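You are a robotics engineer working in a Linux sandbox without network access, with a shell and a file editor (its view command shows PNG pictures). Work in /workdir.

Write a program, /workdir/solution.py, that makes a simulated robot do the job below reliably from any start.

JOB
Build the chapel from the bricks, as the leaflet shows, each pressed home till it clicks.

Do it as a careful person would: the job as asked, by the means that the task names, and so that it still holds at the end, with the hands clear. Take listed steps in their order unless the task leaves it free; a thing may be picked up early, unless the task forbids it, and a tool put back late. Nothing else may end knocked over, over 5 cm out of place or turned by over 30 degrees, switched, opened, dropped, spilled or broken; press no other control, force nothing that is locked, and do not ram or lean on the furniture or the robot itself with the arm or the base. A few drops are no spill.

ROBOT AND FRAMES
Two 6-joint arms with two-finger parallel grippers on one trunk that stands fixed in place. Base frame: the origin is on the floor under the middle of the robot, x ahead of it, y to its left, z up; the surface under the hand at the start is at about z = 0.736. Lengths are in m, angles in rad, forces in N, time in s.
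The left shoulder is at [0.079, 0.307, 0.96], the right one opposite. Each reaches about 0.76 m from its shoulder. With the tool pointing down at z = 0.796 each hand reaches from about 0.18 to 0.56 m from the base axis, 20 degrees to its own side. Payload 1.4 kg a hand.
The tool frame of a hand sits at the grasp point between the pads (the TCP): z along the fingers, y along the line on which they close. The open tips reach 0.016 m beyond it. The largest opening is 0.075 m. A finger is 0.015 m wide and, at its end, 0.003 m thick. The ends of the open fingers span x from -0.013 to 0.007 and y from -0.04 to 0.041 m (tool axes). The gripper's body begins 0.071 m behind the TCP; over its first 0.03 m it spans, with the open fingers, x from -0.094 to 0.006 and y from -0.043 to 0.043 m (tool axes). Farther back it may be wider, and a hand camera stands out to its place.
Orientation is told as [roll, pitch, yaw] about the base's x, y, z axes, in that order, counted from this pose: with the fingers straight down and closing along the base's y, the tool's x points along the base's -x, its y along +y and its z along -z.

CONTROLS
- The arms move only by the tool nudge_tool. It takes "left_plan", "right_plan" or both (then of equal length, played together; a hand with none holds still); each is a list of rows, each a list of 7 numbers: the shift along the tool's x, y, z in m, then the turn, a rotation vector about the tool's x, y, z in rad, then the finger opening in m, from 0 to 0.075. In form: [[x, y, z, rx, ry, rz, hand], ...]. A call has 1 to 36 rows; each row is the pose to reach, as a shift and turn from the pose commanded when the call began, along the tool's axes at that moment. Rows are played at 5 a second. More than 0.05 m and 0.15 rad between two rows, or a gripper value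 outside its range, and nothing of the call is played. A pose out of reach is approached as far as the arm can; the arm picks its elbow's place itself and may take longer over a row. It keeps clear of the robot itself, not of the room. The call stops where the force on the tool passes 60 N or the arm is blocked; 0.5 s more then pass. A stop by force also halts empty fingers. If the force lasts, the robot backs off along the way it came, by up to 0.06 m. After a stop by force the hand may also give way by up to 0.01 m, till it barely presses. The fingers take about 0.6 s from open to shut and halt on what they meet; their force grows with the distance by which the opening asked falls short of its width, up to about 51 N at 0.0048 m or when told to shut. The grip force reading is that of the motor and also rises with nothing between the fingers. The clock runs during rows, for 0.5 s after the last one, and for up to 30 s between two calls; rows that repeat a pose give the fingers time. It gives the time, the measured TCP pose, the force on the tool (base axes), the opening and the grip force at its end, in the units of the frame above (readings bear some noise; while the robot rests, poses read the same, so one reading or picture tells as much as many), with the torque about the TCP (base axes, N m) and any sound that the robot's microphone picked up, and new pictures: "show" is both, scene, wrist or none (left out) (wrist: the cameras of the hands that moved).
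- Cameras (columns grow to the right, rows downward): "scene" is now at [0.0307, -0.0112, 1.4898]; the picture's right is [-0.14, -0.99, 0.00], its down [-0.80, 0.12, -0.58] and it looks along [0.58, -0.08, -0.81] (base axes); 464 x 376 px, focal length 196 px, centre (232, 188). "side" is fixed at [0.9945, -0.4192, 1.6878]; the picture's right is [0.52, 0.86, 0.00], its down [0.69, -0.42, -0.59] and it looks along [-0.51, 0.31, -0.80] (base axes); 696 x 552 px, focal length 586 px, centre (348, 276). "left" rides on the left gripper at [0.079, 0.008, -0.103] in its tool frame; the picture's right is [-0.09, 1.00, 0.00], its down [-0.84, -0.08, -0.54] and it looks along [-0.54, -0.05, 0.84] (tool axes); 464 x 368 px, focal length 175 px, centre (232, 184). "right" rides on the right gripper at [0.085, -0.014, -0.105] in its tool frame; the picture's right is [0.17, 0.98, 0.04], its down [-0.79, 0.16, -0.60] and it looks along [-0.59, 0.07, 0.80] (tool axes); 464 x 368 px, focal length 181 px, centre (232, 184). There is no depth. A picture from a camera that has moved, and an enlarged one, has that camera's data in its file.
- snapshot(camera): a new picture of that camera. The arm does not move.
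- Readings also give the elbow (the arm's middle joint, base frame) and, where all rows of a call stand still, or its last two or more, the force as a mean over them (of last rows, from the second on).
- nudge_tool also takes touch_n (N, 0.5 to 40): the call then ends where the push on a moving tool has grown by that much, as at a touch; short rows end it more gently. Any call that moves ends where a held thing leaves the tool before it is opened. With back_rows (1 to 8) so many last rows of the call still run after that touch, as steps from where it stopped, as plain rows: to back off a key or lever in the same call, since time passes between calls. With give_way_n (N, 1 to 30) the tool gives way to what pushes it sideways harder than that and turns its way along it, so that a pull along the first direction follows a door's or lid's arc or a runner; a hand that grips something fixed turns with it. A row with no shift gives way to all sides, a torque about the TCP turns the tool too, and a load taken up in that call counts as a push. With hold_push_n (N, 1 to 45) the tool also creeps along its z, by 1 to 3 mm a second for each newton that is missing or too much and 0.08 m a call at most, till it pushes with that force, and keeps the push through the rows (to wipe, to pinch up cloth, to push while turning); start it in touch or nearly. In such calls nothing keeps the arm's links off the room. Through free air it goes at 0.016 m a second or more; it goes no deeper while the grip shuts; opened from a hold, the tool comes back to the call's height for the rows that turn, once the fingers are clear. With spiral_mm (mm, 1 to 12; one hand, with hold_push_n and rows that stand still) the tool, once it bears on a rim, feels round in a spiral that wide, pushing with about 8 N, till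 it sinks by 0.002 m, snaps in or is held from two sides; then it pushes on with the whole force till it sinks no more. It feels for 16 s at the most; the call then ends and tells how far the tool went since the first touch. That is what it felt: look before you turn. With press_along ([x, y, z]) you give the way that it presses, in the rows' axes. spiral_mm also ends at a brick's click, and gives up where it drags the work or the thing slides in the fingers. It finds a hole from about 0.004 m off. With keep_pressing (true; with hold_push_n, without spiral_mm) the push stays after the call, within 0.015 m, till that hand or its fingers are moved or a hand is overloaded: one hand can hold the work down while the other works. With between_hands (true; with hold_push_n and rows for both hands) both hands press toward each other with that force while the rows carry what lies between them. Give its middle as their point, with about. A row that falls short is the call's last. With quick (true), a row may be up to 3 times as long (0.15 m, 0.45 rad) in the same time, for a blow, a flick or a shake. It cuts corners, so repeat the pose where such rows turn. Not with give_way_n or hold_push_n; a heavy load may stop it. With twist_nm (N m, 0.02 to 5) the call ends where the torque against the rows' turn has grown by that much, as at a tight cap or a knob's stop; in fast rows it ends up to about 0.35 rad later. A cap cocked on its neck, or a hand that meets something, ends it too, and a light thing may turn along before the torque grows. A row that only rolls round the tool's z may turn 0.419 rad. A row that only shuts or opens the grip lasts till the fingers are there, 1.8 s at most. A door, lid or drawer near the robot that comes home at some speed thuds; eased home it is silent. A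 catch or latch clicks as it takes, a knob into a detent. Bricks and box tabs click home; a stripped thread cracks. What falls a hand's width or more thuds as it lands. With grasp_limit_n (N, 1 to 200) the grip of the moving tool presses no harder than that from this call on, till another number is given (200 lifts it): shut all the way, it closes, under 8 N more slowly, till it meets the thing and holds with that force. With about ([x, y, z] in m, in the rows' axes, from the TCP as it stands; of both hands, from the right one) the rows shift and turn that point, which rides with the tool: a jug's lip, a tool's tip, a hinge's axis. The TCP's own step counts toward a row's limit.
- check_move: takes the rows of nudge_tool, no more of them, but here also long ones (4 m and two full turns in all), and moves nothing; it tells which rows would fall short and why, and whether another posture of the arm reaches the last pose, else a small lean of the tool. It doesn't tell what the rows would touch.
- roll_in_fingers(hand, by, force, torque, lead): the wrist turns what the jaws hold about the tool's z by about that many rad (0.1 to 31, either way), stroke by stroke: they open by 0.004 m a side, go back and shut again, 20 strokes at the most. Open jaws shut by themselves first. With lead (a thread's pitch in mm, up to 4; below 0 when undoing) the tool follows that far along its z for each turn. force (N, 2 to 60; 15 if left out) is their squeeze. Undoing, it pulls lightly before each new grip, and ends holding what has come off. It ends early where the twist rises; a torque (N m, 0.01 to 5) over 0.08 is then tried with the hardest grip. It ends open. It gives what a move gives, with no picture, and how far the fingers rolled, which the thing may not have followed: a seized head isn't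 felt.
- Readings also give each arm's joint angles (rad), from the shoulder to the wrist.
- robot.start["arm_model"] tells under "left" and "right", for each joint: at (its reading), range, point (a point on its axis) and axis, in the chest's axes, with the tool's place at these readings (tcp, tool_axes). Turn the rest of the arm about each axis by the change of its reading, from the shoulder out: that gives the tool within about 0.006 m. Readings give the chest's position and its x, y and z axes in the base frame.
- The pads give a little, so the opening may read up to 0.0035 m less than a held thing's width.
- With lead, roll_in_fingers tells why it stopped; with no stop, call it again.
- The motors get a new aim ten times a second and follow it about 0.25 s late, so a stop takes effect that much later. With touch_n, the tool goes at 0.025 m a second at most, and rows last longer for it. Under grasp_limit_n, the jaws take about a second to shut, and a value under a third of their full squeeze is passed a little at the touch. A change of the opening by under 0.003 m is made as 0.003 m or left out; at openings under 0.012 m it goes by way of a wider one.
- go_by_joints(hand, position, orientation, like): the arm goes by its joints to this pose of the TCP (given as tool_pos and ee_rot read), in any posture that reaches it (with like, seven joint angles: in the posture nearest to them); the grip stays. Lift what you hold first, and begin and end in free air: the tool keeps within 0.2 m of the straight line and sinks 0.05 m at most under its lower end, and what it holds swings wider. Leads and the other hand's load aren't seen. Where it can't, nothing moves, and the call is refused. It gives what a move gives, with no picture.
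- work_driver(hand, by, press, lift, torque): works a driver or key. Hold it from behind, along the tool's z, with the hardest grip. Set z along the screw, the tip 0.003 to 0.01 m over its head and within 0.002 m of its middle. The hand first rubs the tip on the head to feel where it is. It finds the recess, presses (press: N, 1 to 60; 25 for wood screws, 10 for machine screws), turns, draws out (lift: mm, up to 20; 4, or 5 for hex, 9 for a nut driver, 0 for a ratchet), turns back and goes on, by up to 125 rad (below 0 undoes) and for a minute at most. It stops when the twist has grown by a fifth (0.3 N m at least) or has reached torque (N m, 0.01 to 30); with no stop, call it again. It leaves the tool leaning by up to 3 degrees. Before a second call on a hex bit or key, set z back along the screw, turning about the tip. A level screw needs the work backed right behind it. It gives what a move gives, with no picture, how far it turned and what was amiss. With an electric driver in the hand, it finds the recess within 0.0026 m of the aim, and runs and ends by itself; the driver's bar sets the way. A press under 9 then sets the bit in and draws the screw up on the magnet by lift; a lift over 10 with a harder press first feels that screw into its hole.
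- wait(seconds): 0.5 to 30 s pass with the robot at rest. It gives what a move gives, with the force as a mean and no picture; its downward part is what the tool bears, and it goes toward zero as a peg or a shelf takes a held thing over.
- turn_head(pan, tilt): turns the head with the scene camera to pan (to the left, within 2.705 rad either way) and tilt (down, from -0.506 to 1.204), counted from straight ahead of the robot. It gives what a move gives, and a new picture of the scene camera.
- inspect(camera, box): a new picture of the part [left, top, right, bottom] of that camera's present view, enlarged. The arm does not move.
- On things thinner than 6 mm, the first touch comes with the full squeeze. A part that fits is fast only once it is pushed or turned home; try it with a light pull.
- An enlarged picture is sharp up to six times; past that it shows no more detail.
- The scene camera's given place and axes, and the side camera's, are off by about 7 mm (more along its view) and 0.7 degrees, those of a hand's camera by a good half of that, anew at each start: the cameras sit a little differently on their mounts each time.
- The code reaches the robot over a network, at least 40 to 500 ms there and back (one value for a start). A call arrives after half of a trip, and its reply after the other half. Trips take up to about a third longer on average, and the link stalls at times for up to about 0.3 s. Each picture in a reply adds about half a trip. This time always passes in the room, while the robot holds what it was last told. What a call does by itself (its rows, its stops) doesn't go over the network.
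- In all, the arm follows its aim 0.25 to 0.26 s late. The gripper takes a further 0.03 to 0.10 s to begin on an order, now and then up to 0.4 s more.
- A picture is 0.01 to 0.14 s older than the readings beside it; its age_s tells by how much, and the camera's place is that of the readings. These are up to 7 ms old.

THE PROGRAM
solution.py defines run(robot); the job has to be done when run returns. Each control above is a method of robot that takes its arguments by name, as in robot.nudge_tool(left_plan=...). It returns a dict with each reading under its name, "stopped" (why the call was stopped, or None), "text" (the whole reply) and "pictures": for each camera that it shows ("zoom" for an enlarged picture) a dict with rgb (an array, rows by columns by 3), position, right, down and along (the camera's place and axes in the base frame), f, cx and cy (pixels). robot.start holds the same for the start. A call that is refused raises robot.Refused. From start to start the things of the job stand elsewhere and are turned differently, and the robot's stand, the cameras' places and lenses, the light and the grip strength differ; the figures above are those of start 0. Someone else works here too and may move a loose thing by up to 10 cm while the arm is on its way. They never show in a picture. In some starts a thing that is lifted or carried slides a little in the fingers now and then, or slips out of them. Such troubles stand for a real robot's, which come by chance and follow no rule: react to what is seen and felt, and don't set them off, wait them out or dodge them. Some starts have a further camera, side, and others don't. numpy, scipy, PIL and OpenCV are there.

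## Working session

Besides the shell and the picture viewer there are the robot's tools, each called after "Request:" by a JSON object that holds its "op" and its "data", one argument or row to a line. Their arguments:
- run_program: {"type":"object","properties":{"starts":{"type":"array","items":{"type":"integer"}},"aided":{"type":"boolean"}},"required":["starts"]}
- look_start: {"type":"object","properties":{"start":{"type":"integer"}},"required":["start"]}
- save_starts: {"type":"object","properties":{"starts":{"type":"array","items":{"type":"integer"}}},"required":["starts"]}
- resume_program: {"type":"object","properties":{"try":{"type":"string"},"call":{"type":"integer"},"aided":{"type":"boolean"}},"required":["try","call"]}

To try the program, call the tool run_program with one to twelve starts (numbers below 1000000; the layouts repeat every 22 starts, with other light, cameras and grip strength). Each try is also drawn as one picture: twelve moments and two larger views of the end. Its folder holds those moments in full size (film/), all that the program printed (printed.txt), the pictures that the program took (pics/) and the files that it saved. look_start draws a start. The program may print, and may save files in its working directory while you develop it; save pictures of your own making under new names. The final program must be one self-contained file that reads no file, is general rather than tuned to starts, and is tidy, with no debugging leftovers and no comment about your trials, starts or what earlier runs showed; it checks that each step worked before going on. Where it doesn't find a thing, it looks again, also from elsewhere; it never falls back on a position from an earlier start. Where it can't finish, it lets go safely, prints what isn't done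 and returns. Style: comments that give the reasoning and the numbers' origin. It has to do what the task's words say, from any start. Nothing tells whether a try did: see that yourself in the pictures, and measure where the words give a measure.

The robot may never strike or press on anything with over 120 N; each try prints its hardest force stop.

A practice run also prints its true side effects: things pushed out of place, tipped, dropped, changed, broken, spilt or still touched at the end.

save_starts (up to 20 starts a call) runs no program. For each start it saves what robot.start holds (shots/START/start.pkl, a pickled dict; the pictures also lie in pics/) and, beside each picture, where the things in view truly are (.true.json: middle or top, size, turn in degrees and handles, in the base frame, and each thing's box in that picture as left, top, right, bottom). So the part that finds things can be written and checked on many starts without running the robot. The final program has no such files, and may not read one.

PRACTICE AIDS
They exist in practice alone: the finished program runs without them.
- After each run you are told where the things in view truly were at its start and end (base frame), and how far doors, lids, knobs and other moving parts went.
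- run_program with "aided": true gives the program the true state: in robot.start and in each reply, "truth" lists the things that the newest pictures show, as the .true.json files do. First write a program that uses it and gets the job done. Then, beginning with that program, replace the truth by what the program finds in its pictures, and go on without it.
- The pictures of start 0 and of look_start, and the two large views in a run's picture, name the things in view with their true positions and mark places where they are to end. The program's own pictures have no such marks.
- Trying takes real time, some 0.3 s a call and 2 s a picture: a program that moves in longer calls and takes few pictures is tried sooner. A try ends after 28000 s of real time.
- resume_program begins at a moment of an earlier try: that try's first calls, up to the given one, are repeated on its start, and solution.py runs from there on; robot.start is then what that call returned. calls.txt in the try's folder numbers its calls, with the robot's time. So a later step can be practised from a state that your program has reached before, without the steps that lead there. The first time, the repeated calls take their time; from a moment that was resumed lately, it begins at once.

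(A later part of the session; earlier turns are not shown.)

View /workdir/tmp/a.png

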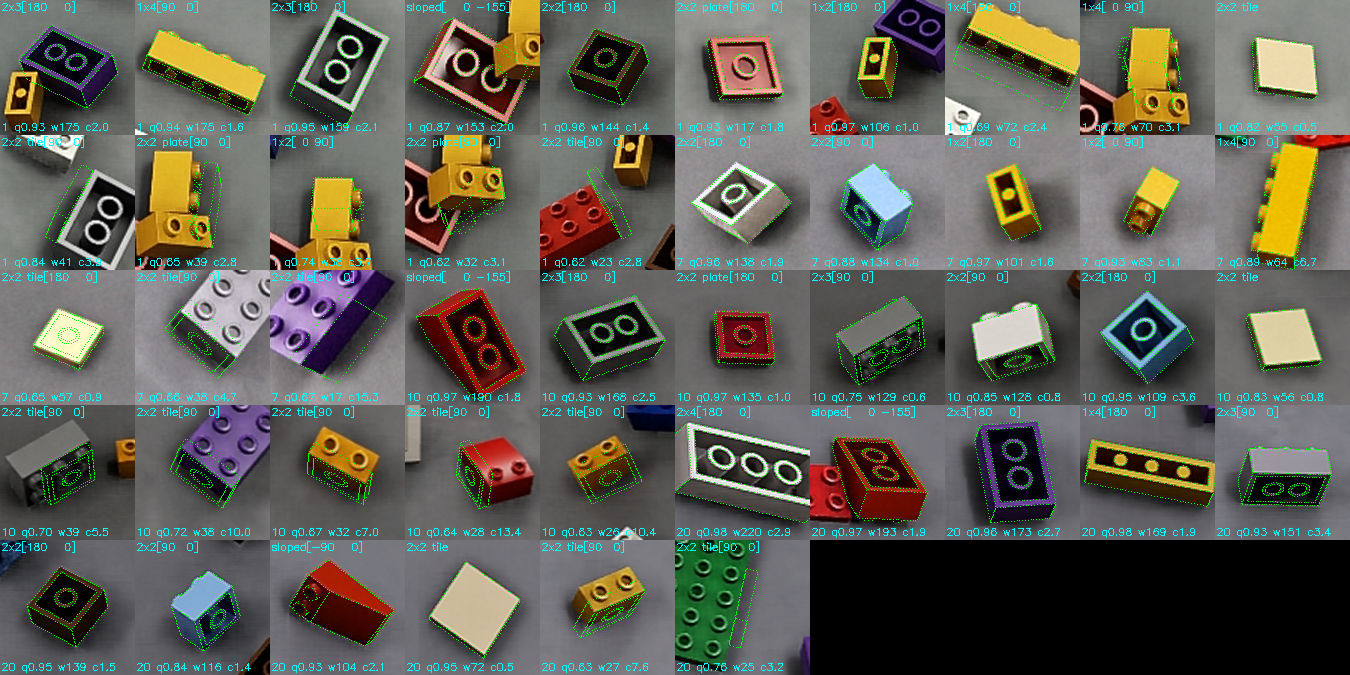

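```bash
cd /workdir; wc -l src/*.py dev/*.py; cat src/a_geom.py
```

```text
   262 src/a_geom.py
   186 src/b_view.py
   349 src/c_survey.py
   325 src/d_arm.py
   352 src/e_room.py
   255 src/f_hand.py
   245 src/g_fit.py
   197 src/h_build.py
     7 dev/call.py
    35 dev/debug.py
     9 dev/ed.py
    97 dev/exp1.py
    24 dev/exp2.py
    22 dev/exp3.py
    15 dev/exp4.py
    10 dev/exp5.py
    32 dev/exp6.py
    88 dev/expbase.py
    40 dev/kin.py
    14 dev/lib.py
     7 dev/make.py
     8 dev/mont.py
    13 dev/pr.py
    11 dev/presses.py
    14 dev/rec.py
    22 dev/scat.py
    18 dev/show.py
    57 dev/sim.py
    15 dev/state.py
    13 dev/steps.py
    19 dev/sv.py
    14 dev/takes.py
     6 dev/tr.py
  2781 total
from collections import namedtuple
from itertools import islice, product

import cv2
import numpy as np
from scipy.optimize import linear_sum_assignment
from scipy.spatial import ConvexHull
from scipy.spatial.transform import Rotation

cv2.setNumThreads(1)
UP = np.array([0.0, 0.0, 1.0])


# ---------------------------------------------------------------- poses (4 x 4 matrices)

def pose(position=(0, 0, 0), turn=(0, 0, 0)):
    """A pose from a place and a rotation vector or matrix."""
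    out = np.eye(4)
    turn = np.asarray(turn, float)
    out[:3, :3] = turn if turn.ndim == 2 else cv2.Rodrigues(turn)[0]
    out[:3, 3] = position
    return out


def flat(x, y, z, yaw):
    return pose((x, y, z), (0, 0, yaw))


def inverse(frame):
    return pose(-frame[:3, :3].T @ frame[:3, 3], frame[:3, :3].T)


def apply(frame, points):
    return np.asarray(points) @ frame[:3, :3].T + frame[:3, 3]


def shifted(frame, by):
    return pose(frame[:3, 3] + by, frame[:3, :3])


def turn_of(frame):
    return Rotation.from_matrix(frame[:3, :3]).as_rotvec()


def yaw_of(frame):
    return np.arctan2(frame[1, 0], frame[0, 0])


def wrap(angle, period=2 * np.pi):
    return (angle + period / 2) % period - period / 2


def norm(vector):
    return np.linalg.norm(vector, axis=-1)


def levelled(frame):
    return flat(*frame[:3, 3], yaw_of(frame))


def tilt_of(frame):
    return np.arccos(np.clip(frame[2, 2], -1, 1))


# ---------------------------------------------------------------- the bricks

# Measured on the bricks: twice the size of the common small ones, with hollow studs.
PITCH, BRICK, THIN = 0.016, 0.0192, 0.0064
STUD_RADIUS, HOLE_RADIUS, STUD_HEIGHT = 0.0047, 0.003, 0.0041
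PLAY = 0.0001        # each side lies this far inside the stud grid
SLOPE_LIP = 0.0068   # height of a roof brick's low end
WALL, TUBE_RADIUS, PIN_RADIUS = 0.003, 0.0065, 0.0032   # of the hollow underside


class Solid:
    """A convex body: its corners, face planes and the edges between the faces."""

    studs = np.zeros((0, 3))

    def __init__(self, corners):
        self.corners = np.array(corners, float)
        planes = np.unique(ConvexHull(self.corners).equations.round(7) + 0.0, axis=0)
        self.normals, self.offsets = planes[:, :3], planes[:, 3]
        on_face = np.abs(self.corners @ self.normals.T + self.offsets) < 1e-6
        self.faces = [np.flatnonzero(column) for column in on_face.T]
        self.edges = []
        for a in range(len(self.corners)):
            for b in range(a):
                shared = np.flatnonzero(on_face[a] & on_face[b])
                if len(shared) == 2:
                    self.edges.append((a, b, *shared))

    def hides(self, eye, points, margin=-0.0003):
        """Which points are behind the body, grown by margin, as seen from eye."""
        start = self.normals @ eye + self.offsets - margin
        rate = (points - eye) @ self.normals.T
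        with np.errstate(divide='ignore', invalid='ignore'):
            cross = -start / rate
        enter = np.where(rate < 0, cross, 0).max(axis=1)
        leave = np.where(rate >= 0, cross, 1).min(axis=1)
        return enter < np.minimum(leave, 1)


def line(a, b, step, sign=0, weight=1.0):
    """Samples of a straight edge: rows of point, tangent, sign and weight.

    The sign is 1 where the picture is brighter to the right of the tangent, -1 for the left, 0 for either.
    """
    along = np.subtract(b, a)
    count = max(1, round(norm(along) / step))
    rows = np.empty((count, 8))
    rows[:, :3] = a + np.outer((np.arange(count) + 0.5) / count, along)
    rows[:, 3:] = *along / norm(along), sign, weight
    return rows


def rings(middles, radius, step, sign=0):
    """As line, for level circles that run anticlockwise as seen from above."""
    count = max(8, round(2 * np.pi * radius / step))
    angle = np.arange(count) * 2 * np.pi / count
    ring = np.zeros((count, 8))
    ring[:, 0], ring[:, 1] = radius * np.cos(angle), radius * np.sin(angle)
    ring[:, 3], ring[:, 4], ring[:, 6], ring[:, 7] = -np.sin(angle), np.cos(angle), sign, 1.0
    return (ring + np.pad(middles, ((0, 0), (0, 5)))[:, None]).reshape(-1, 8)


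def grid(long, wide, height):
    return np.array([((i - (long - 1) / 2) * PITCH, (j - (wide - 1) / 2) * PITCH, height)
                     for i in range(long) for j in range(wide)])


class Shape(Solid):
    """An upright brick; the origin is the middle of its underside, x runs along its length."""

    def __init__(self, name, long, wide, height, studded=True, sloped=False):
        self.name, self.height, self.sloped, self.narrow = name, height, sloped, wide == 1
        self.kind, self.rest = self, np.eye(4)   # see Fallen
        self.half = np.array([long, wide]) * PITCH / 2 - PLAY
        x, y = self.half
        profile = [(-x, 0), (x, 0), (x, height), (-x, height)]
        if studded:
            self.studs = grid(long, wide, height + STUD_HEIGHT)
        if sloped:   # the high end, with the one row of studs, is at +x
            profile[3:] = [(x + PLAY - PITCH, height), (-x, SLOPE_LIP)]
            self.studs = self.studs[-wide:]
        super().__init__([(u, side, z) for u, z in profile for side in (-y, y)])
        self.tubes = grid(long - 1, max(wide - 1, 1), 0)
        # the turn after which the shape looks the same again
        self.period = 2 * np.pi if sloped else np.pi / 2 if long == wide else np.pi
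        self.top = height + STUD_HEIGHT * studded
        self.middle, self.radius = UP * height / 2, norm(self.half)
        self.crown = self.studs.mean(axis=0) if studded else UP * height   # where to press on it

    def outline(self, eye, step):
        """The samples of the edges that face the eye. The ends of studs, tubes and walls are brighter than their sides."""
        rows = []
        facing = self.normals @ eye + self.offsets > 0
        for a, b, one, other in self.edges:
            if facing[one] or facing[other]:
                blunt = self.normals[one] @ self.normals[other] > 0.7
                rows.append(line(self.corners[a], self.corners[b], step, weight=0.3 if blunt else 1.0))
        if eye[2] > self.top:
            rows += [rings(self.studs, HOLE_RADIUS, step, 1), rings(self.studs, STUD_RADIUS, step, -1)]
        if eye[2] < -0.25 * norm(eye):
            inner = np.array([(-1, -1, 0), (1, -1, 0), (1, 1, 0), (-1, 1, 0)]) * (*self.half - WALL, 0)
            rows += [line(inner[k - 1], inner[k], step, -1) for k in range(4)]
            rows += [rings(self.tubes, radius, step, sign)
                     for radius, sign in ([(PIN_RADIUS, 1)] if self.narrow else [(TUBE_RADIUS, 1), (STUD_RADIUS, -1)])]
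        rows = np.vstack(rows)
        return rows[~self.studs_hide(eye, rows[:, :3])]

    def studs_hide(self, eye, points):
        hidden = np.zeros(len(points), bool)
        top = self.height + STUD_HEIGHT
        if len(self.studs) and eye[2] > top:
            low = np.flatnonzero(points[:, 2] < top - 0.001)
            for level in (top, top - STUD_HEIGHT / 2):
                share = (level - eye[2]) / (points[low, 2] - eye[2])
                passing = eye[:2] + share[:, None] * (points[low, :2] - eye[:2])
                hidden[low] |= (norm(passing[:, None] - self.studs[:, :2]) < STUD_RADIUS + 0.0004).any(axis=1)
        return hidden


class Fallen(Solid):
    """A kind of brick on its side, its end or its back. The origin is beneath its middle, and z is up.

    rest is the pose of the upright brick's frame in this one.
    """

    def __init__(self, kind, turn):
        points = apply(pose(turn=turn), np.vstack([kind.corners, rings(kind.studs, STUD_RADIUS, 1)[:, :3]]))
        low, high = points.min(axis=0), points.max(axis=0)
        self.kind, self.rest = kind, pose((*-(low + high)[:2] / 2, -low[2]), turn)
        super().__init__(apply(self.rest, kind.corners))
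        self.studs = apply(self.rest, kind.studs)
        self.half, self.top = (high - low)[:2] / 2, (high - low)[2]
        self.middle, self.radius, self.crown = UP * self.top / 2, norm(self.half), UP * self.top
        self.period = kind.period if self.rest[2, 2] < -0.5 else 2 * np.pi
        self.name = kind.name + str(np.degrees(turn[:2]).round().astype(int))  #D

    def outline(self, eye, step):
        """The upright brick's edges; from the side, its studs show their outlines instead of their ends."""
        kind, eye = self.kind, apply(inverse(self.rest), eye)
        rows = kind.outline(eye, step)
        if abs(eye[2]) < 0.7 * norm(eye):
            aside = np.cross(UP, eye) * STUD_RADIUS / norm(eye[:2])
            flanks = [line(end - UP * STUD_HEIGHT, end, step) for end in np.vstack([kind.studs + aside, kind.studs - aside])]
            studs = np.vstack(flanks + [rings(kind.studs, STUD_RADIUS, 1.5 * step)])
            rows = np.vstack([rows[rows[:, 2] < kind.height + 0.001], studs[~kind.hides(eye, studs[:, :3])]])
        return np.column_stack([apply(self.rest, rows[:, :3]), rows[:, 3:6] @ self.rest[:3, :3].T, rows[:, 6:]])


def falls(kind, alike=False):
    """The ways in which a kind of brick can lie other than upright; with alike, also those that look the same."""
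    quarter = np.pi / 2
    if kind.sloped:   # it does not stand on its low end; on its back it rests on that end and on its studs
        back = np.pi - np.arctan2(kind.top - SLOPE_LIP, kind.crown[0] - STUD_RADIUS + kind.half[0])
        turns = [(0, -back, 0), (quarter, 0, 0), (-quarter, 0, 0), (0, quarter, 0)]
    else:
        turns = [(np.pi, 0, 0), (quarter, 0, 0), (0, quarter, 0), (-quarter, 0, 0), (0, -quarter, 0)]
        turns = turns[:5 if alike else 2 if kind.half[0] == kind.half[1] else 3]
    return [Fallen(kind, turn) for turn in turns]


BASE = Shape('base plate', 10, 6, THIN)
TILE = Shape('2x2 tile', 2, 2, THIN, studded=False)
PLATE = Shape('2x2 plate', 2, 2, THIN)
SLOPE = Shape('2x3 sloped brick', 3, 2, BRICK, sloped=True)
B22, B23, B24 = (Shape(f'2x{n} brick', n, 2, BRICK) for n in (2, 3, 4))
B12, B14 = (Shape(f'1x{n} brick', n, 1, BRICK) for n in (2, 4))
SMALL_SHAPES = (TILE, PLATE, SLOPE, B22, B23, B24, B12, B14)
FALLEN_SHAPES = [fallen for kind in SMALL_SHAPES for fallen in falls(kind)]


# ---------------------------------------------------------------- the chapel, from the leaflet

Step = namedtuple('Step', 'shape colour slot')


def step(shape, colour, x, y, level, yaw=0):
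    """x and y in studs from the base plate's middle, to the right and to the back; level in bricks."""
    return Step(shape, colour, flat(x * PITCH, y * PITCH, THIN + level * BRICK, yaw))


# The leaflet's order. Within one of its pictures the middle piece goes first, so that no piece
# has to be fitted between two others.
CHAPEL = (
    step(TILE, 'beige', 0, -1, 0), step(B22, 'brown', 0, 1, 0),
    step(B23, 'grey', -2.5, 1, 0), step(B23, 'grey', 2.5, 1, 0),
    step(B22, 'brown', 0, 1, 1), step(B23, 'blue', -2.5, 1, 1), step(B23, 'purple', 2.5, 1, 1),
    step(B24, 'white', -2, 1, 2), step(B24, 'white', 2, 1, 2),
    step(B22, 'white', 0, 1, 3), step(SLOPE, 'red', -2.5, 1, 3), step(SLOPE, 'red', 2.5, 1, 3, np.pi),
    step(B22, 'light blue', 0, 1, 4), step(PLATE, 'red', 0, 1, 5),
    step(B12, 'yellow', 0, 0.5, 16 / 3), step(B12, 'yellow', 0, 0.5, 19 / 3),
    step(B14, 'yellow', 0, 0.5, 22 / 3), step(B12, 'yellow', 0, 0.5, 25 / 3),
)
SPARES = ((B24, 'red'), (B22, 'grey'))   # on the table, but not in the leaflet


def chapel_parts(count):
    """The base plate and the first count pieces, as (shape, pose on the base plate)."""
    return [(BASE, np.eye(4))] + [(shape, slot) for shape, _, slot in CHAPEL[:count]]
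```

```bash
cd /workdir; cat src/b_view.py src/c_survey.py
```

```text
# ---------------------------------------------------------------- fitting shapes to pictures

def visible_edges(parts, eye, step, blinds=()):
    """The edge samples of parts, a list of (shape, pose), that the eye can see.

    blinds are further (solid, pose, margin) that only hide things. Column 8 numbers the part.
    """
    blocks = []
    for index, (shape, frame) in enumerate(parts):
        rows = shape.outline(apply(inverse(frame), eye), step)
        rows[:, :3] = apply(frame, rows[:, :3])
        rows[:, 3:6] = rows[:, 3:6] @ frame[:3, :3].T
        blocks.append(np.column_stack([rows, np.full(len(rows), index)]))
    rows = np.vstack(blocks)
    for index, (shape, frame) in enumerate(parts if len(parts) > 1 else ()):
        local, local_eye = apply(inverse(frame), rows[:, :3]), apply(inverse(frame), eye)
        hidden = shape.hides(local_eye, local) | shape.studs_hide(local_eye, local)
        rows = rows[~hidden | (rows[:, 8] == index)]
    for solid, frame, margin in blinds:
        back = inverse(frame)
        rows = rows[~solid.hides(apply(back, eye), apply(back, rows[:, :3]), margin)]
    return rows


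def seen_edges(parts, frame, step, blinds=()):
    """As visible_edges, with the parts' pose and the blinds given in the camera's frame."""
    back = inverse(frame)
    return visible_edges(parts, back[:3, 3], step, [(solid, back @ own, margin) for solid, own, margin in blinds])


class View:
    """A picture with its pinhole camera. Poses that its methods take are in the camera's frame."""

    DIRECTIONS = 16

    def __init__(self, picture):
        self.rgb = picture['rgb']
        self.f = picture['f']
        self.centre = np.array([picture['cx'], picture['cy']]) - 0.5   # pixel centres at whole numbers
        axes = np.column_stack([picture['right'], picture['down'], picture['along']])
        self.frame = pose(picture['position'], Rotation.from_matrix(axes).as_matrix())
        self.size = np.array(self.rgb.shape[1::-1])
        self._slopes = {}

    def project(self, points):
        return self.f * points[..., :2] / np.maximum(points[..., 2:], 1e-3) + self.centre

    def ray(self, pixel):
        plane = (np.asarray(pixel) - self.centre) / self.f
        return np.concatenate([plane, np.ones_like(plane[..., :1])], axis=-1)

    def inside(self, pixels, border=2):
        return ((pixels >= border) & (pixels < self.size - 1 - border)).all(axis=-1)

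    def slopes(self, blur):
        """Gradients of the log picture, so that dark bricks' edges count like bright ones'."""
        if blur not in self._slopes:
            smooth = cv2.GaussianBlur(np.log(self.rgb.astype(np.float32) + 30), (0, 0), blur)
            scale = (blur + 0.5) * 2.5 / 8   # a step of 1 then reads as about 1
            self._slopes[blur] = (cv2.Sobel(smooth, -1, 1, 0, scale=scale), cv2.Sobel(smooth, -1, 0, 1, scale=scale))
        return self._slopes[blur]

    def lay(self, rows, frame):
        """Where edge samples fall in the picture: points, pixels and the edges' unit normals."""
        points = apply(frame, rows[:, :3])
        pixels = self.project(points)
        tangent = self.project(points + 1e-4 * rows[:, 3:6] @ frame[:3, :3].T) - pixels
        tangent /= np.maximum(norm(tangent), 1e-9)[:, None]
        return points, pixels, np.column_stack([-tangent[:, 1], tangent[:, 0]])

    def across(self, pixels, normals, signs, offsets, blur):
        """The contrast across each edge sample at the given offsets along its normal."""
        where = (pixels[:, None] + offsets[:, None] * normals[:, None]).astype(np.float32)
        gx, gy = (cv2.remap(g, where[..., 0], where[..., 1], cv2.INTER_LINEAR) for g in self.slopes(blur))
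        nx, ny = normals[:, 0, None, None], normals[:, 1, None, None]
        square, oblique = gx * nx + gy * ny, gy * nx - gx * ny
        contrast = np.where(signs[:, None] == 0, np.sqrt((square ** 2).mean(axis=2)), signs[:, None] * square.mean(axis=2))
        return np.maximum(contrast - 0.7 * np.sqrt((oblique ** 2).mean(axis=2)), 0)

    def evidence(self, rows, frame, slack=0.0004):
        """For each sample in the picture, from 0 to 1, how clearly an edge runs within slack of it."""
        points, pixels, normals = self.lay(rows, frame)
        reach = max(0.8, slack * self.f / np.median(points[:, 2]))
        signed, either = (saturate(self.across(pixels, normals, signs, np.linspace(-reach, reach, 5), 0.8).max(axis=1))
                          for signs in (rows[:, 6], 0 * rows[:, 6]))
        # In glare a brick's top outshines its studs, so the wrong sign counts too, for less.
        return np.maximum(signed, 0.7 * either), self.inside(pixels)

    def quality(self, rows, frame):
        if len(rows) < 10:
            return 0.0
        seen, inside = self.evidence(rows, frame)
        return float(np.average(seen, weights=rows[:, 7] * inside + 1e-9)) if inside.sum() >= 10 else 0.0

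    def support(self, rows, frame):
        """How much of the picture the samples explain, less how much they claim that is not there."""
        seen, inside = self.evidence(rows, frame)
        return ((seen - 0.5) * rows[:, 7] * inside).sum()

    def refine(self, rows, frame, spread, reaches=(0.002, 0.0014, 0.001, 0.0007, 0.0005, 0.0005), prior=None):
        """Moves the pose till the edge samples lie on the picture's edges (robust least squares).

        spread is how far the pose may be from prior: shifts along and turns about its own axes.
        reaches is how far from each sample an edge is sought, round by round.
        """
        prior = frame if prior is None else prior
        stiffness = np.diag(1 / np.square(spread))
        for reach in reaches:
            points, pixels, normals = self.lay(rows, frame)
            keep = self.inside(pixels)
            if keep.sum() < 10:
                break
            points, pixels, normals, used = points[keep], pixels[keep], normals[keep], rows[keep]
            span = max(1.5, reach * self.f / np.median(points[:, 2]))
            offsets = np.linspace(-span, span, 17)
            contrast = self.across(pixels, normals, used[:, 6], offsets, 0.8 if span < 5 else 1.4)
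            peak = (contrast[:, 1:-1] >= contrast[:, :-2]) & (contrast[:, 1:-1] >= contrast[:, 2:])
            merit = peak * np.sqrt(contrast[:, 1:-1]) * np.exp(-0.5 * (offsets[1:-1] / span) ** 2)
            best = merit.argmax(axis=1) + 1
            left, top, right = (contrast[np.arange(len(best)), best + k] for k in (-1, 0, 1))
            between = np.clip(0.5 * (left - right) / np.minimum(left - 2 * top + right, -1e-6), -0.5, 0.5)
            miss = offsets[best] + between * (offsets[1] - offsets[0])
            weight = used[:, 7] * saturate(top) * (merit.max(axis=1) > 0)
            # how a sample moves along its normal, in pixels, when its point moves
            pull = np.column_stack([normals, -(normals * points[:, :2]).sum(axis=1) / points[:, 2]])
            pull = (pull * (self.f / points[:, 2:])) @ frame[:3, :3]
            jacobian = np.column_stack([pull, np.cross(used[:, :3], pull)])
            away = inverse(prior) @ frame
            away = np.concatenate([away[:3, 3], turn_of(away)])
            step = np.zeros(6)
            for width in (1.0, 0.5, 0.35):
                robust = weight / (1 + ((miss - jacobian @ step) / (width * span)) ** 2) ** 2
                robust = robust / EDGE_NOISE ** 2
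                step = np.linalg.solve(jacobian.T @ (jacobian * robust[:, None]) + stiffness,
                                       jacobian.T @ (robust * miss) - stiffness @ away)
            frame = frame @ pose(step[:3], step[3:])
        return frame

    def edge_maps(self, shrink):
        """For the search: per direction, how clearly an edge runs at each pixel of a shrunk picture."""
        key = ('maps', shrink)
        if key not in self._slopes:
            size = tuple(int(n) for n in self.size // shrink)
            crop = self.rgb[:size[1] * shrink, :size[0] * shrink]
            small = np.log(cv2.resize(crop.astype(np.float32), size, interpolation=cv2.INTER_AREA) + 30)
            small = cv2.GaussianBlur(small, (0, 0), 0.6)
            gx, gy = cv2.Sobel(small, -1, 1, 0, scale=0.34), cv2.Sobel(small, -1, 0, 1, scale=0.34)
            xx, xy, yy, x, y = (g.mean(axis=2) for g in (gx * gx, gx * gy, gy * gy, gx, gy))
            maps = np.zeros((2, self.DIRECTIONS, size[1], size[0]), np.uint8)
            for k in range(self.DIRECTIONS):
                c, s = (float(f(2 * np.pi * k / self.DIRECTIONS)) for f in (np.cos, np.sin))
                square = np.maximum(c * c * xx + 2 * c * s * xy + s * s * yy, 0)
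                oblique = 0.7 * np.sqrt(np.maximum(xx + yy - square, 0))
                maps[0, k] = 255 * saturate(np.maximum(np.sqrt(square) - oblique, 0))
                maps[1, k] = 255 * saturate(np.maximum(c * x + s * y - oblique, 0))
            self._slopes[key] = maps.reshape(-1, size[1], size[0])
        return self._slopes[key]

    def slide(self, rows, frame, radius, shrink):
        """The samples' mean evidence for every shift of up to radius shrunk pixels in the picture."""
        maps = self.edge_maps(shrink)
        _, pixels, normals = self.lay(rows, frame)
        normals = normals * np.where(rows[:, 6] < 0, -1, 1)[:, None]
        layers = np.round(np.arctan2(normals[:, 1], normals[:, 0]) * self.DIRECTIONS / (2 * np.pi)).astype(int)
        layers = layers % self.DIRECTIONS + self.DIRECTIONS * (rows[:, 6] != 0)
        corner = np.round((pixels + 0.5) / shrink - 0.5).astype(int) - radius
        width = 2 * radius + 1
        total = np.zeros((width, width), np.int32)
        height_of, width_of = maps.shape[1:]
        for layer, (u, v) in zip(layers.tolist(), corner.tolist()):
            if 0 <= u <= width_of - width and 0 <= v <= height_of - width:
                total += maps[layer, v:v + width, u:u + width]
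            elif -width < u < width_of and -width < v < height_of:
                patch = maps[layer, max(v, 0):v + width, max(u, 0):u + width]
                total[max(-v, 0):max(-v, 0) + patch.shape[0], max(-u, 0):max(-u, 0) + patch.shape[1]] += patch
        return total / (255.0 * len(rows))


EDGE_NOISE = 1.5   # pixels; more than one sample's scatter, since neighbours err together


def saturate(contrast):
    """0 for grain (about 0.03 in the log picture), near 1 for any clear edge."""
    return contrast ** 2 / (contrast ** 2 + 0.07 ** 2)


# ---------------------------------------------------------------- finding pieces on the table

def footprint(shape, frame):
    x, y = shape.half
    return apply(frame, [(-x, -y, 0), (x, -y, 0), (x, y, 0), (-x, y, 0)])[:, :2]


def overlap(one, other):
    return cv2.intersectConvexConvex(np.float32(one * 1000), np.float32(other * 1000))[0] * 1e-6


def on_level(view, camera, pixels, height):
    """Where the rays through these pixels meet the level plane at height."""
    rays = view.ray(pixels) @ camera[:3, :3].T
    return camera[:3, 3] + rays * ((height - camera[2, 3]) / rays[..., 2:])


def mosaic(tiles):
    """Joins overlapping enlarged pictures of one camera and focal length into one picture."""
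    origin = np.max([(t['cx'], t['cy']) for t in tiles], axis=0)
    shifts = [origin - (t['cx'], t['cy']) for t in tiles]
    size = tuple(int(n) for n in np.max(shifts, axis=0) + tiles[0]['rgb'].shape[1::-1] - 1)
    joined = np.zeros((size[1], size[0], 3), np.uint8)
    filled = np.zeros((size[1], size[0]), bool)
    for tile, (u, v) in zip(tiles, shifts):
        move = np.float32([[1, 0, u], [0, 1, v]])
        laid = cv2.warpAffine(tile['rgb'], move, size, borderMode=cv2.BORDER_REPLICATE)
        covered = cv2.warpAffine(np.ones(tile['rgb'].shape[:2], np.uint8), move, size, flags=cv2.INTER_NEAREST) > 0
        shared = covered & filled
        # Each picture has its own exposure; a step at a seam would read as an edge.
        gain = np.median((joined[shared] + 1.0) / (laid[shared] + 1.0), axis=0) if shared.any() else 1
        joined[covered & ~filled] = np.clip(laid[covered & ~filled] * gain, 0, 255)
        filled |= covered
    return dict(tiles[0], rgb=joined, cx=origin[0], cy=origin[1])


def cropped(picture, low, high):
    low = np.maximum(low, 0).astype(int)
    return dict(picture, rgb=picture['rgb'][low[1]:int(high[1]), low[0]:int(high[0])],
                cx=picture['cx'] - low[0], cy=picture['cy'] - low[1])


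def bare_table(rgb, middle):
    """The table top: the smooth region, free of edges, that covers most of the mask middle."""
    smooth = cv2.GaussianBlur(np.log(rgb.astype(np.float32) + 30), (0, 0), 1.2)
    steep = cv2.magnitude(cv2.Sobel(smooth, -1, 1, 0), cv2.Sobel(smooth, -1, 0, 1)).max(axis=2) * 0.53
    tint = smooth - smooth.mean(axis=2, keepdims=True)
    coloured = np.abs(tint - np.median(tint[middle], axis=0)).max(axis=2) > 0.1
    busy = cv2.morphologyEx(np.uint8((steep > 0.11) | coloured), cv2.MORPH_CLOSE, np.ones((5, 5), np.uint8))
    _, labels = cv2.connectedComponents(1 - busy, connectivity=4)
    votes = np.bincount(labels[middle])
    votes[0] = 0
    return labels == votes.argmax()


def edge_headings(view, camera, mask, height):
    """The likeliest headings, modulo a quarter turn, of the straight level edges within mask."""
    gx, gy = view.slopes(1.4)
    channel = (gx ** 2 + gy ** 2).argmax(axis=2)[..., None]
    gx, gy = (np.take_along_axis(g, channel, 2)[..., 0][mask] for g in (gx, gy))
    pixels = np.argwhere(mask)[:, ::-1].astype(float)
    strength = np.hypot(gx, gy) + 1e-9
    run = (on_level(view, camera, pixels + np.column_stack([-gy, gx]) / strength[:, None], height)
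           - on_level(view, camera, pixels, height))
    degrees = np.degrees(np.arctan2(run[:, 1], run[:, 0])).round().astype(int) % 90
    votes = np.bincount(degrees, np.minimum(strength, 0.5) ** 2, 90)
    votes = sum(np.roll(votes, k) * (4 - abs(k)) for k in range(-3, 4))
    headings = []
    for _ in range(3):
        peak = int(votes.argmax())
        headings.append(np.radians(peak))
        votes[np.arange(peak - 7, peak + 8) % 90] = 0
    return headings


def silhouette(view, shape, frame, mask=None, value=1):
    mask = np.zeros(view.rgb.shape[:2], np.uint8) if mask is None else mask
    points = apply(frame, np.vstack([shape.corners, shape.studs]))
    if points[:, 2].min() > 0.01:
        cv2.fillConvexPoly(mask, cv2.convexHull(np.int32(view.project(points).round())), value)
    return mask


def grown(mask, by):
    return (cv2.dilate if by > 0 else cv2.erode)(np.uint8(mask), np.ones((2 * abs(by) + 1,) * 2, np.uint8)) > 0


def colour_of(view, shape, frame):
    """Brightness, red over green and blue over green of a fitted shape, as logs against the table's."""
    mask = silhouette(view, shape, frame)
    millimetre = max(1, round(0.001 * view.f / frame[2, 3]))
    inner, around = grown(mask, -millimetre), grown(mask, 20 * millimetre) & ~grown(mask, 8 * millimetre)
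    if inner.sum() < 10 or around.sum() < 10:
        return np.zeros(3)
    colours, ground = np.log(view.rgb[inner] + 12.0), np.log(view.rgb[around] + 12.0)
    grey = np.ptp(ground, axis=1) < 0.3
    ground = ground[grey] if grey.sum() > 10 else ground
    # Glare bleaches a brick's top, so its colour is read from its darker part.
    order = np.argsort(colours.mean(axis=1))
    red, green, blue = colours[order[len(order) // 10:len(order) // 2]].mean(axis=0) - np.median(ground, axis=0)
    return np.array([(red + green + blue) / 3, red - green, blue - green])


# What colour_of gives for each plastic, and how much that varies with light and camera.
COLOURS = {
    'green': ((-0.95, -1.1, -0.85), (0.3, 0.25, 0.25)),
    'red': ((-1.2, 1.65, 0.1), (0.3, 0.3, 0.45)),
    'purple': ((-1.25, 0.52, 0.98), (0.3, 0.15, 0.18)),
    'blue': ((-1.35, -0.55, 0.98), (0.3, 0.2, 0.18)),
    'light blue': ((-0.4, -0.4, 0.22), (0.3, 0.1, 0.1)),
    'yellow': ((-0.9, 0.5, -1.12), (0.3, 0.13, 0.25)),
    'brown': ((-1.6, 0.48, -0.21), (0.3, 0.15, 0.15)),
    'grey': ((-0.75, 0.01, 0.01), (0.25, 0.06, 0.06)),
    'white': ((0.1, 0.04, -0.05), (0.25, 0.06, 0.06)),
    'beige': ((0.3, 0.07, -0.25), (0.3, 0.08, 0.13)),
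}


def colour_miss(colour, name):
    """By how many spreads a colour misses a plastic's; glare may add white light, at a price."""
    (level, red, blue), spread = COLOURS[name]
    glare = np.array([0, 0.02, 0.05, 0.1, 0.2, 0.4, 0.8, 1.4])
    plain = np.array([red, 0, blue]) + level - (red + blue) / 3
    seen = np.log(np.exp(2.2 * plain) + glare[:, None]) / 2.2   # light adds up before the camera's gamma
    seen = np.column_stack([seen.mean(axis=1), seen[:, 0] - seen[:, 1], seen[:, 2] - seen[:, 1]])
    return float(np.sqrt((((seen - colour) / spread) ** 2).sum(axis=1) + 9 * np.sqrt(glare)).min())


# The colours in which each shape lies on the table, spare bricks included.
STOCK = {BASE: ('green',), TILE: ('beige',), PLATE: ('red',), SLOPE: ('red',), B12: ('yellow',), B14: ('yellow',),
         B22: ('brown', 'white', 'light blue', 'grey'), B23: ('grey', 'blue', 'purple'), B24: ('white', 'red')}


class Sighting:
    """A shape found in a picture: its pose in the room, how well it fits and its colour."""

    def __init__(self, view, camera, shape, frame, rows):
        self.shape, self.frame = shape, camera @ frame
        evidence, inside = view.evidence(rows, frame)
        self.quality = np.average(evidence * inside, weights=rows[:, 7])
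        if shape is TILE:   # its few edges are easily matched, so its top has to be blank as well
            ghosts = PLATE.outline(inverse(frame)[:3, 3], 0.0015)
            self.quality -= view.evidence(ghosts[ghosts[:, 6] != 0], frame)[0].mean()
        self.colour = colour_of(view, shape, frame)
        oddness = min(colour_miss(self.colour, name) for name in STOCK[shape.kind])
        # Part of a brick fits a smaller shape as well as the whole fits its own, but is worth less.
        self.worth = (self.quality - 0.42) * rows[:, 7].sum() / (1 + min(oddness / 6, 1) ** 2)


def search_patch(view, camera, mask, table, shapes):
    """Tries each small shape near the middle of mask, along the headings of the edges there."""
    to_camera, radius = inverse(camera), 26
    middle = on_level(view, camera, np.argwhere(mask).mean(axis=0)[::-1], table + 0.012)
    headings = edge_headings(view, camera, mask, table + 0.012)
    trials = []
    for shape in shapes:
        own = []
        for yaw in np.add.outer(headings, np.arange(0, shape.period - 0.1, np.pi / 2)).ravel():
            frame = flat(middle[0], middle[1], table, yaw)
            rows = visible_edges([(shape, np.eye(4))], apply(inverse(frame), camera[:3, 3]), 0.003)
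            scores = view.slide(rows, to_camera @ frame, radius, 1)
            shift = np.array(np.unravel_index(scores.argmax(), scores.shape))[::-1] - radius
            frame[:3, 3] = on_level(view, camera, view.project(apply(to_camera, frame[:3, 3])) + shift, table)
            own.append(((scores.max() - 0.22) * len(rows), shape, frame))
        trials += sorted(own, key=lambda trial: -trial[0])[:2 if shape.period > 4 else 1]
    best = max(trial[0] for trial in trials)
    sightings = []
    for worth, shape, frame in trials:
        if worth > 0.4 * best:
            rows = visible_edges([(shape, np.eye(4))], apply(inverse(frame), camera[:3, 3]), 0.0015)
            seen = view.refine(rows, to_camera @ frame, (0.003, 0.003, 0.004, 0.005, 0.005, 0.1),
                               reaches=(0.0025, 0.0018, 0.0014, 0.0012))
            sightings.append(Sighting(view, camera, shape, seen, rows))
    return [sighting for sighting in sightings if sighting.quality > 0.62]


def locate(view, parts, frame, radius, spread, turns=(0,), lifts=(0,), blinds=(), keep=3):
    """Finds parts near frame: slides their edges over the picture, then refines the best matches.

    turns and lifts are tried about and along the frame's z. Returns the pose and its quality.
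    """
    rows = seen_edges(parts, frame, 0.003, blinds)
    rows = rows[view.inside(view.lay(rows, frame)[1])]
    if len(rows) < 10:
        return frame, 0.0
    rows = rows[np.random.default_rng(0).permutation(len(rows))[:400]]
    anchor = rows[:, :3].mean(axis=0)
    scale = view.f / apply(frame, anchor)[2]
    shrink = max(1, round(scale * 0.0008))
    reach = max(1, round(radius * scale / shrink))
    peaks = []
    for turn in turns:
        for lift in lifts:
            trial = frame @ pose(anchor + lift * UP, turn * UP) @ pose(-anchor)
            scores = view.slide(rows, trial, reach, shrink)
            start, stiffness = apply(trial, anchor), trial[:3, :3] / np.square(spread[:3]) @ trial[:3, :3].T
            for _ in range(keep):
                v, u = np.unravel_index(scores.argmax(), scores.shape)
                ray = view.ray(view.project(start) + shrink * (np.array([u, v]) - reach))
                nearest = ray * (ray @ stiffness @ start) / (ray @ stiffness @ ray)   # as spread counts distance
                peaks.append((scores[v, u], shifted(trial, nearest - start)))
                scores[max(v - 5, 0):v + 6, max(u - 5, 0):u + 6] = 0
    results, tried = [], []
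    for _, trial in sorted(peaks, key=lambda peak: -peak[0]):
        place = apply(trial, anchor)
        if len(tried) < keep and all(norm(view.project(place) - view.project(other)) > 0.005 * scale for other in tried):
            tried.append(place)
            rows = seen_edges(parts, trial, 0.002, blinds)
            trial = view.refine(rows, trial, spread, reaches=(0.003, 0.0025, 0.002, 0.0015, 0.001))
            results.append((view.quality(rows, trial), trial))
    frame = max(results, key=lambda result: result[0])[1]
    rows = seen_edges(parts, frame, 0.0012, blinds)
    frame = view.refine(rows, frame, spread, reaches=(0.0012, 0.0008, 0.0006, 0.0005))
    return frame, view.quality(rows, frame)


def track(view, parts, frame, radius, blinds):
    """As locate, for parts whose distance and turn are known better than this picture can tell them."""
    sight = pose(frame[:3, 3], Rotation.align_vectors([frame[:3, 3]], [UP])[0].as_matrix())
    own = inverse(sight) @ frame
    found, quality = locate(view, [(shape, own @ part) for shape, part in parts], sight, radius,
                            (0.01, 0.01, 1e-5, 1e-4, 1e-4, 1e-4), blinds=blinds, keep=1)
    return found @ own, quality


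def locate_on_studs(view, parts, frame, radius, spread, blinds=(), **search):
    """As locate, but also tries the fit one stud further each way: a field of studs matches there nearly as well."""
    def support(at):
        return view.support(seen_edges(parts, at, 0.002, blinds), at)

    best = locate(view, parts, frame, radius, spread, blinds=blinds, **search)
    for _ in range(8):
        others = [locate(view, parts, best[0] @ pose((x * PITCH, y * PITCH, 0)), 0.002, spread, blinds=blinds, keep=1)
                  for x, y in ((1, 0), (-1, 0), (0, 1), (0, -1))]
        other = max(others, key=lambda result: support(result[0]))
        if support(other[0]) <= support(best[0]) + 10:
            break
        best = other
    return best


def locate_widely(view, parts, frame, blinds):
    """Finds studded parts with a camera that may look some 6 degrees away from where it is thought to."""
    best, spread = (frame, 0.0), (0.02, 0.02, 0.02, 0.1, 0.1, 0.1)
    for pitch, sway in product((0, -0.07, 0.07), repeat=2):
        if best[1] < 0.85:
            other = locate(view, parts, pose(turn=(pitch, sway, 0)) @ frame, 0.012 + 0.06 * norm(frame[:3, 3]), spread,
                           turns=np.radians([-6, -3, 0, 3, 6]), lifts=(-0.012, 0, 0.012), blinds=blinds)
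            best = max(best, other, key=lambda result: result[1])
    return locate_on_studs(view, parts, best[0], 0.002, spread, blinds)


class Overview:
    """What a picture from well above shows of the table, at about a pixel to the millimetre."""

    def __init__(self, picture, camera, table):
        self.picture, self.camera, self.table = picture, camera, table
        self.view = View(picture)
        middle = np.zeros(self.view.rgb.shape[:2], np.uint8)
        corners = [(x, y, table) for x, y in ((0.3, -0.3), (0.6, -0.3), (0.6, 0.3), (0.3, 0.3))]
        cv2.fillConvexPoly(middle, np.int32(self.view.project(apply(inverse(camera), corners))), 1)
        self.bare = bare_table(self.view.rgb, middle > 0)
        top = cv2.fillConvexPoly(np.zeros_like(middle), cv2.convexHull(cv2.findNonZero(np.uint8(self.bare))), 1)
        self.things = top * ~self.bare
        self.outline = self.ground_outline(top)

    def ground_outline(self, mask):
        pixels = cv2.convexHull(cv2.findNonZero(np.uint8(mask)))[:, 0]
        return np.float32(on_level(self.view, self.camera, pixels, self.table)[:, :2])

    def leaflet(self, known):
        """The leaflet as a list of one box, or of none. It is the big thing at the table's far side."""
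        mask = self.things.copy()
        for shape, frame in known:
            silhouette(self.view, shape, inverse(self.camera) @ frame, mask, 0)
        count, labels, stats, middles = cv2.connectedComponentsWithStats(np.uint8(grown(grown(mask, -25), 25)))
        far = [k for k in range(1, count) if on_level(self.view, self.camera, middles[k], self.table)[0] > 0.6]
        if not far:
            return []
        blob = labels == max(far, key=lambda k: stats[k, 4])
        self.things = self.things * ~grown(blob, 3)
        # Its foot is the straight part of the blob's lower border; bricks that touch it there are outvoted.
        columns = np.flatnonzero(blob.any(axis=0))
        rows = len(blob) - 1 - blob[::-1, columns].argmax(axis=0)
        border = on_level(self.view, self.camera, np.column_stack([columns, rows]), self.table)
        pairs = np.random.default_rng(0).integers(len(border), size=(200, 2))
        lines = [flat(*border[a], np.arctan2(*(border[b] - border[a])[1::-1]) - np.pi / 2) for a, b in np.sort(pairs)[:, ::-1]]
        foot = max(lines, key=lambda line: (np.abs(apply(inverse(line), border)[:, 0]) < 0.005).sum())
        back, along, _ = apply(inverse(foot), border).T
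        along = along[back < 0.03]   # higher up, the card looks wider than it is
        # The card leans back by a good 15 degrees and is 0.3 m high.
        middle = foot @ pose((0, (along.min() + along.max()) / 2, 0), (0, np.radians(15), 0)) @ pose((0.1, 0, 0.16))
        return [(middle, (0.1, np.ptp(along) / 2 + 0.01, 0.18))]

    def base_plate(self, parts):
        """The pose of the base plate with what is built on it, or None."""
        red, green, blue = np.moveaxis(self.view.rgb.astype(np.int16), 2, 0)
        greens = grown(grown(self.things * (green > 1.2 * red + 8) * (green > 1.15 * blue + 8), 7), -7)
        count, labels, stats, _ = cv2.connectedComponentsWithStats(np.uint8(greens))
        best, spread = (0.5, None), (0.01, 0.01, 0.002, 0.01, 0.01, 0.1)
        for label in np.argsort(-stats[1:, 4])[:2] + 1:
            mask = labels == label
            if stats[label, 4] < 1500 or self.bare[grown(mask, 25) & ~mask].mean() < 0.15:
                continue
            ground = on_level(self.view, self.camera, np.argwhere(mask)[:, ::-1], self.table + THIN)
            (x, y), _, angle = cv2.minAreaRect(np.float32(ground[:, :2]))
            view = View(cropped(self.picture, stats[label, :2] - 120, stats[label, :2] + stats[label, 2:4] + 80))
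            for yaw in np.radians(angle) + np.arange(2 if len(parts) == 1 else 4) * np.pi / 2:
                seen, quality = locate(view, parts, inverse(self.camera) @ flat(x, y, self.table, yaw), 0.025,
                                       spread, turns=np.radians([-2, 0, 2]), keep=4)
                if quality > best[0]:
                    best = (quality, view, seen)
        return best[1] and self.camera @ locate_on_studs(best[1], parts, best[2], 0.002, spread)[0]

    def loose_pieces(self, known):
        """Sightings of all small shapes but those in known, a list of (shape, pose)."""
        mask = self.things.copy()
        for shape, frame in known:
            silhouette(self.view, shape, inverse(self.camera) @ frame, mask, 0)
        # Bricks have bare table about them; the pictures on the leaflet do not.
        mask = grown(grown(mask, -4), 4) & (cv2.blur(np.float32(self.bare), (81, 81)) > 0.15)
        count, labels, stats, _ = cv2.connectedComponentsWithStats(np.uint8(mask))
        trials = []
        for label in range(1, count):
            if stats[label, 4] < 200:
                continue
            pixels = np.argwhere(labels == label)[:, ::-1]
            # A blob too big for one brick may be several that touch: search it cell by cell.
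            cell = 110 if stats[label, 4] < 4500 and stats[label, 2:4].max() < 110 else 45
            cells = (pixels - pixels.min(axis=0)) // cell @ (1, 1000)
            for key in np.unique(cells):
                part = pixels[cells == key]
                if len(part) >= 200:
                    low = np.maximum(part.min(axis=0) - 70, 0)
                    view = View(cropped(self.picture, low, part.max(axis=0) + 70))
                    patch = np.zeros(view.rgb.shape[:2], np.uint8)
                    patch[part[:, 1] - low[1], part[:, 0] - low[0]] = 1
                    trials += search_patch(view, self.camera, grown(patch, 2), self.table, SMALL_SHAPES + tuple(FALLEN_SHAPES))
        found, taken = [], [footprint(*part) for part in known]
        for sighting in sorted(trials, key=lambda s: -s.worth):
            ground = footprint(sighting.shape, sighting.frame)
            if all(overlap(ground, other) < 1e-4 for other in taken):
                own = silhouette(self.view, sighting.shape, inverse(self.camera) @ sighting.frame)
                if self.bare[grown(own, 16) & ~grown(own, 6)].mean() > 0.3 and self.bare[own > 0].mean() < 0.5:
                    found.append(sighting)
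                    taken.append(ground)
        return found
```

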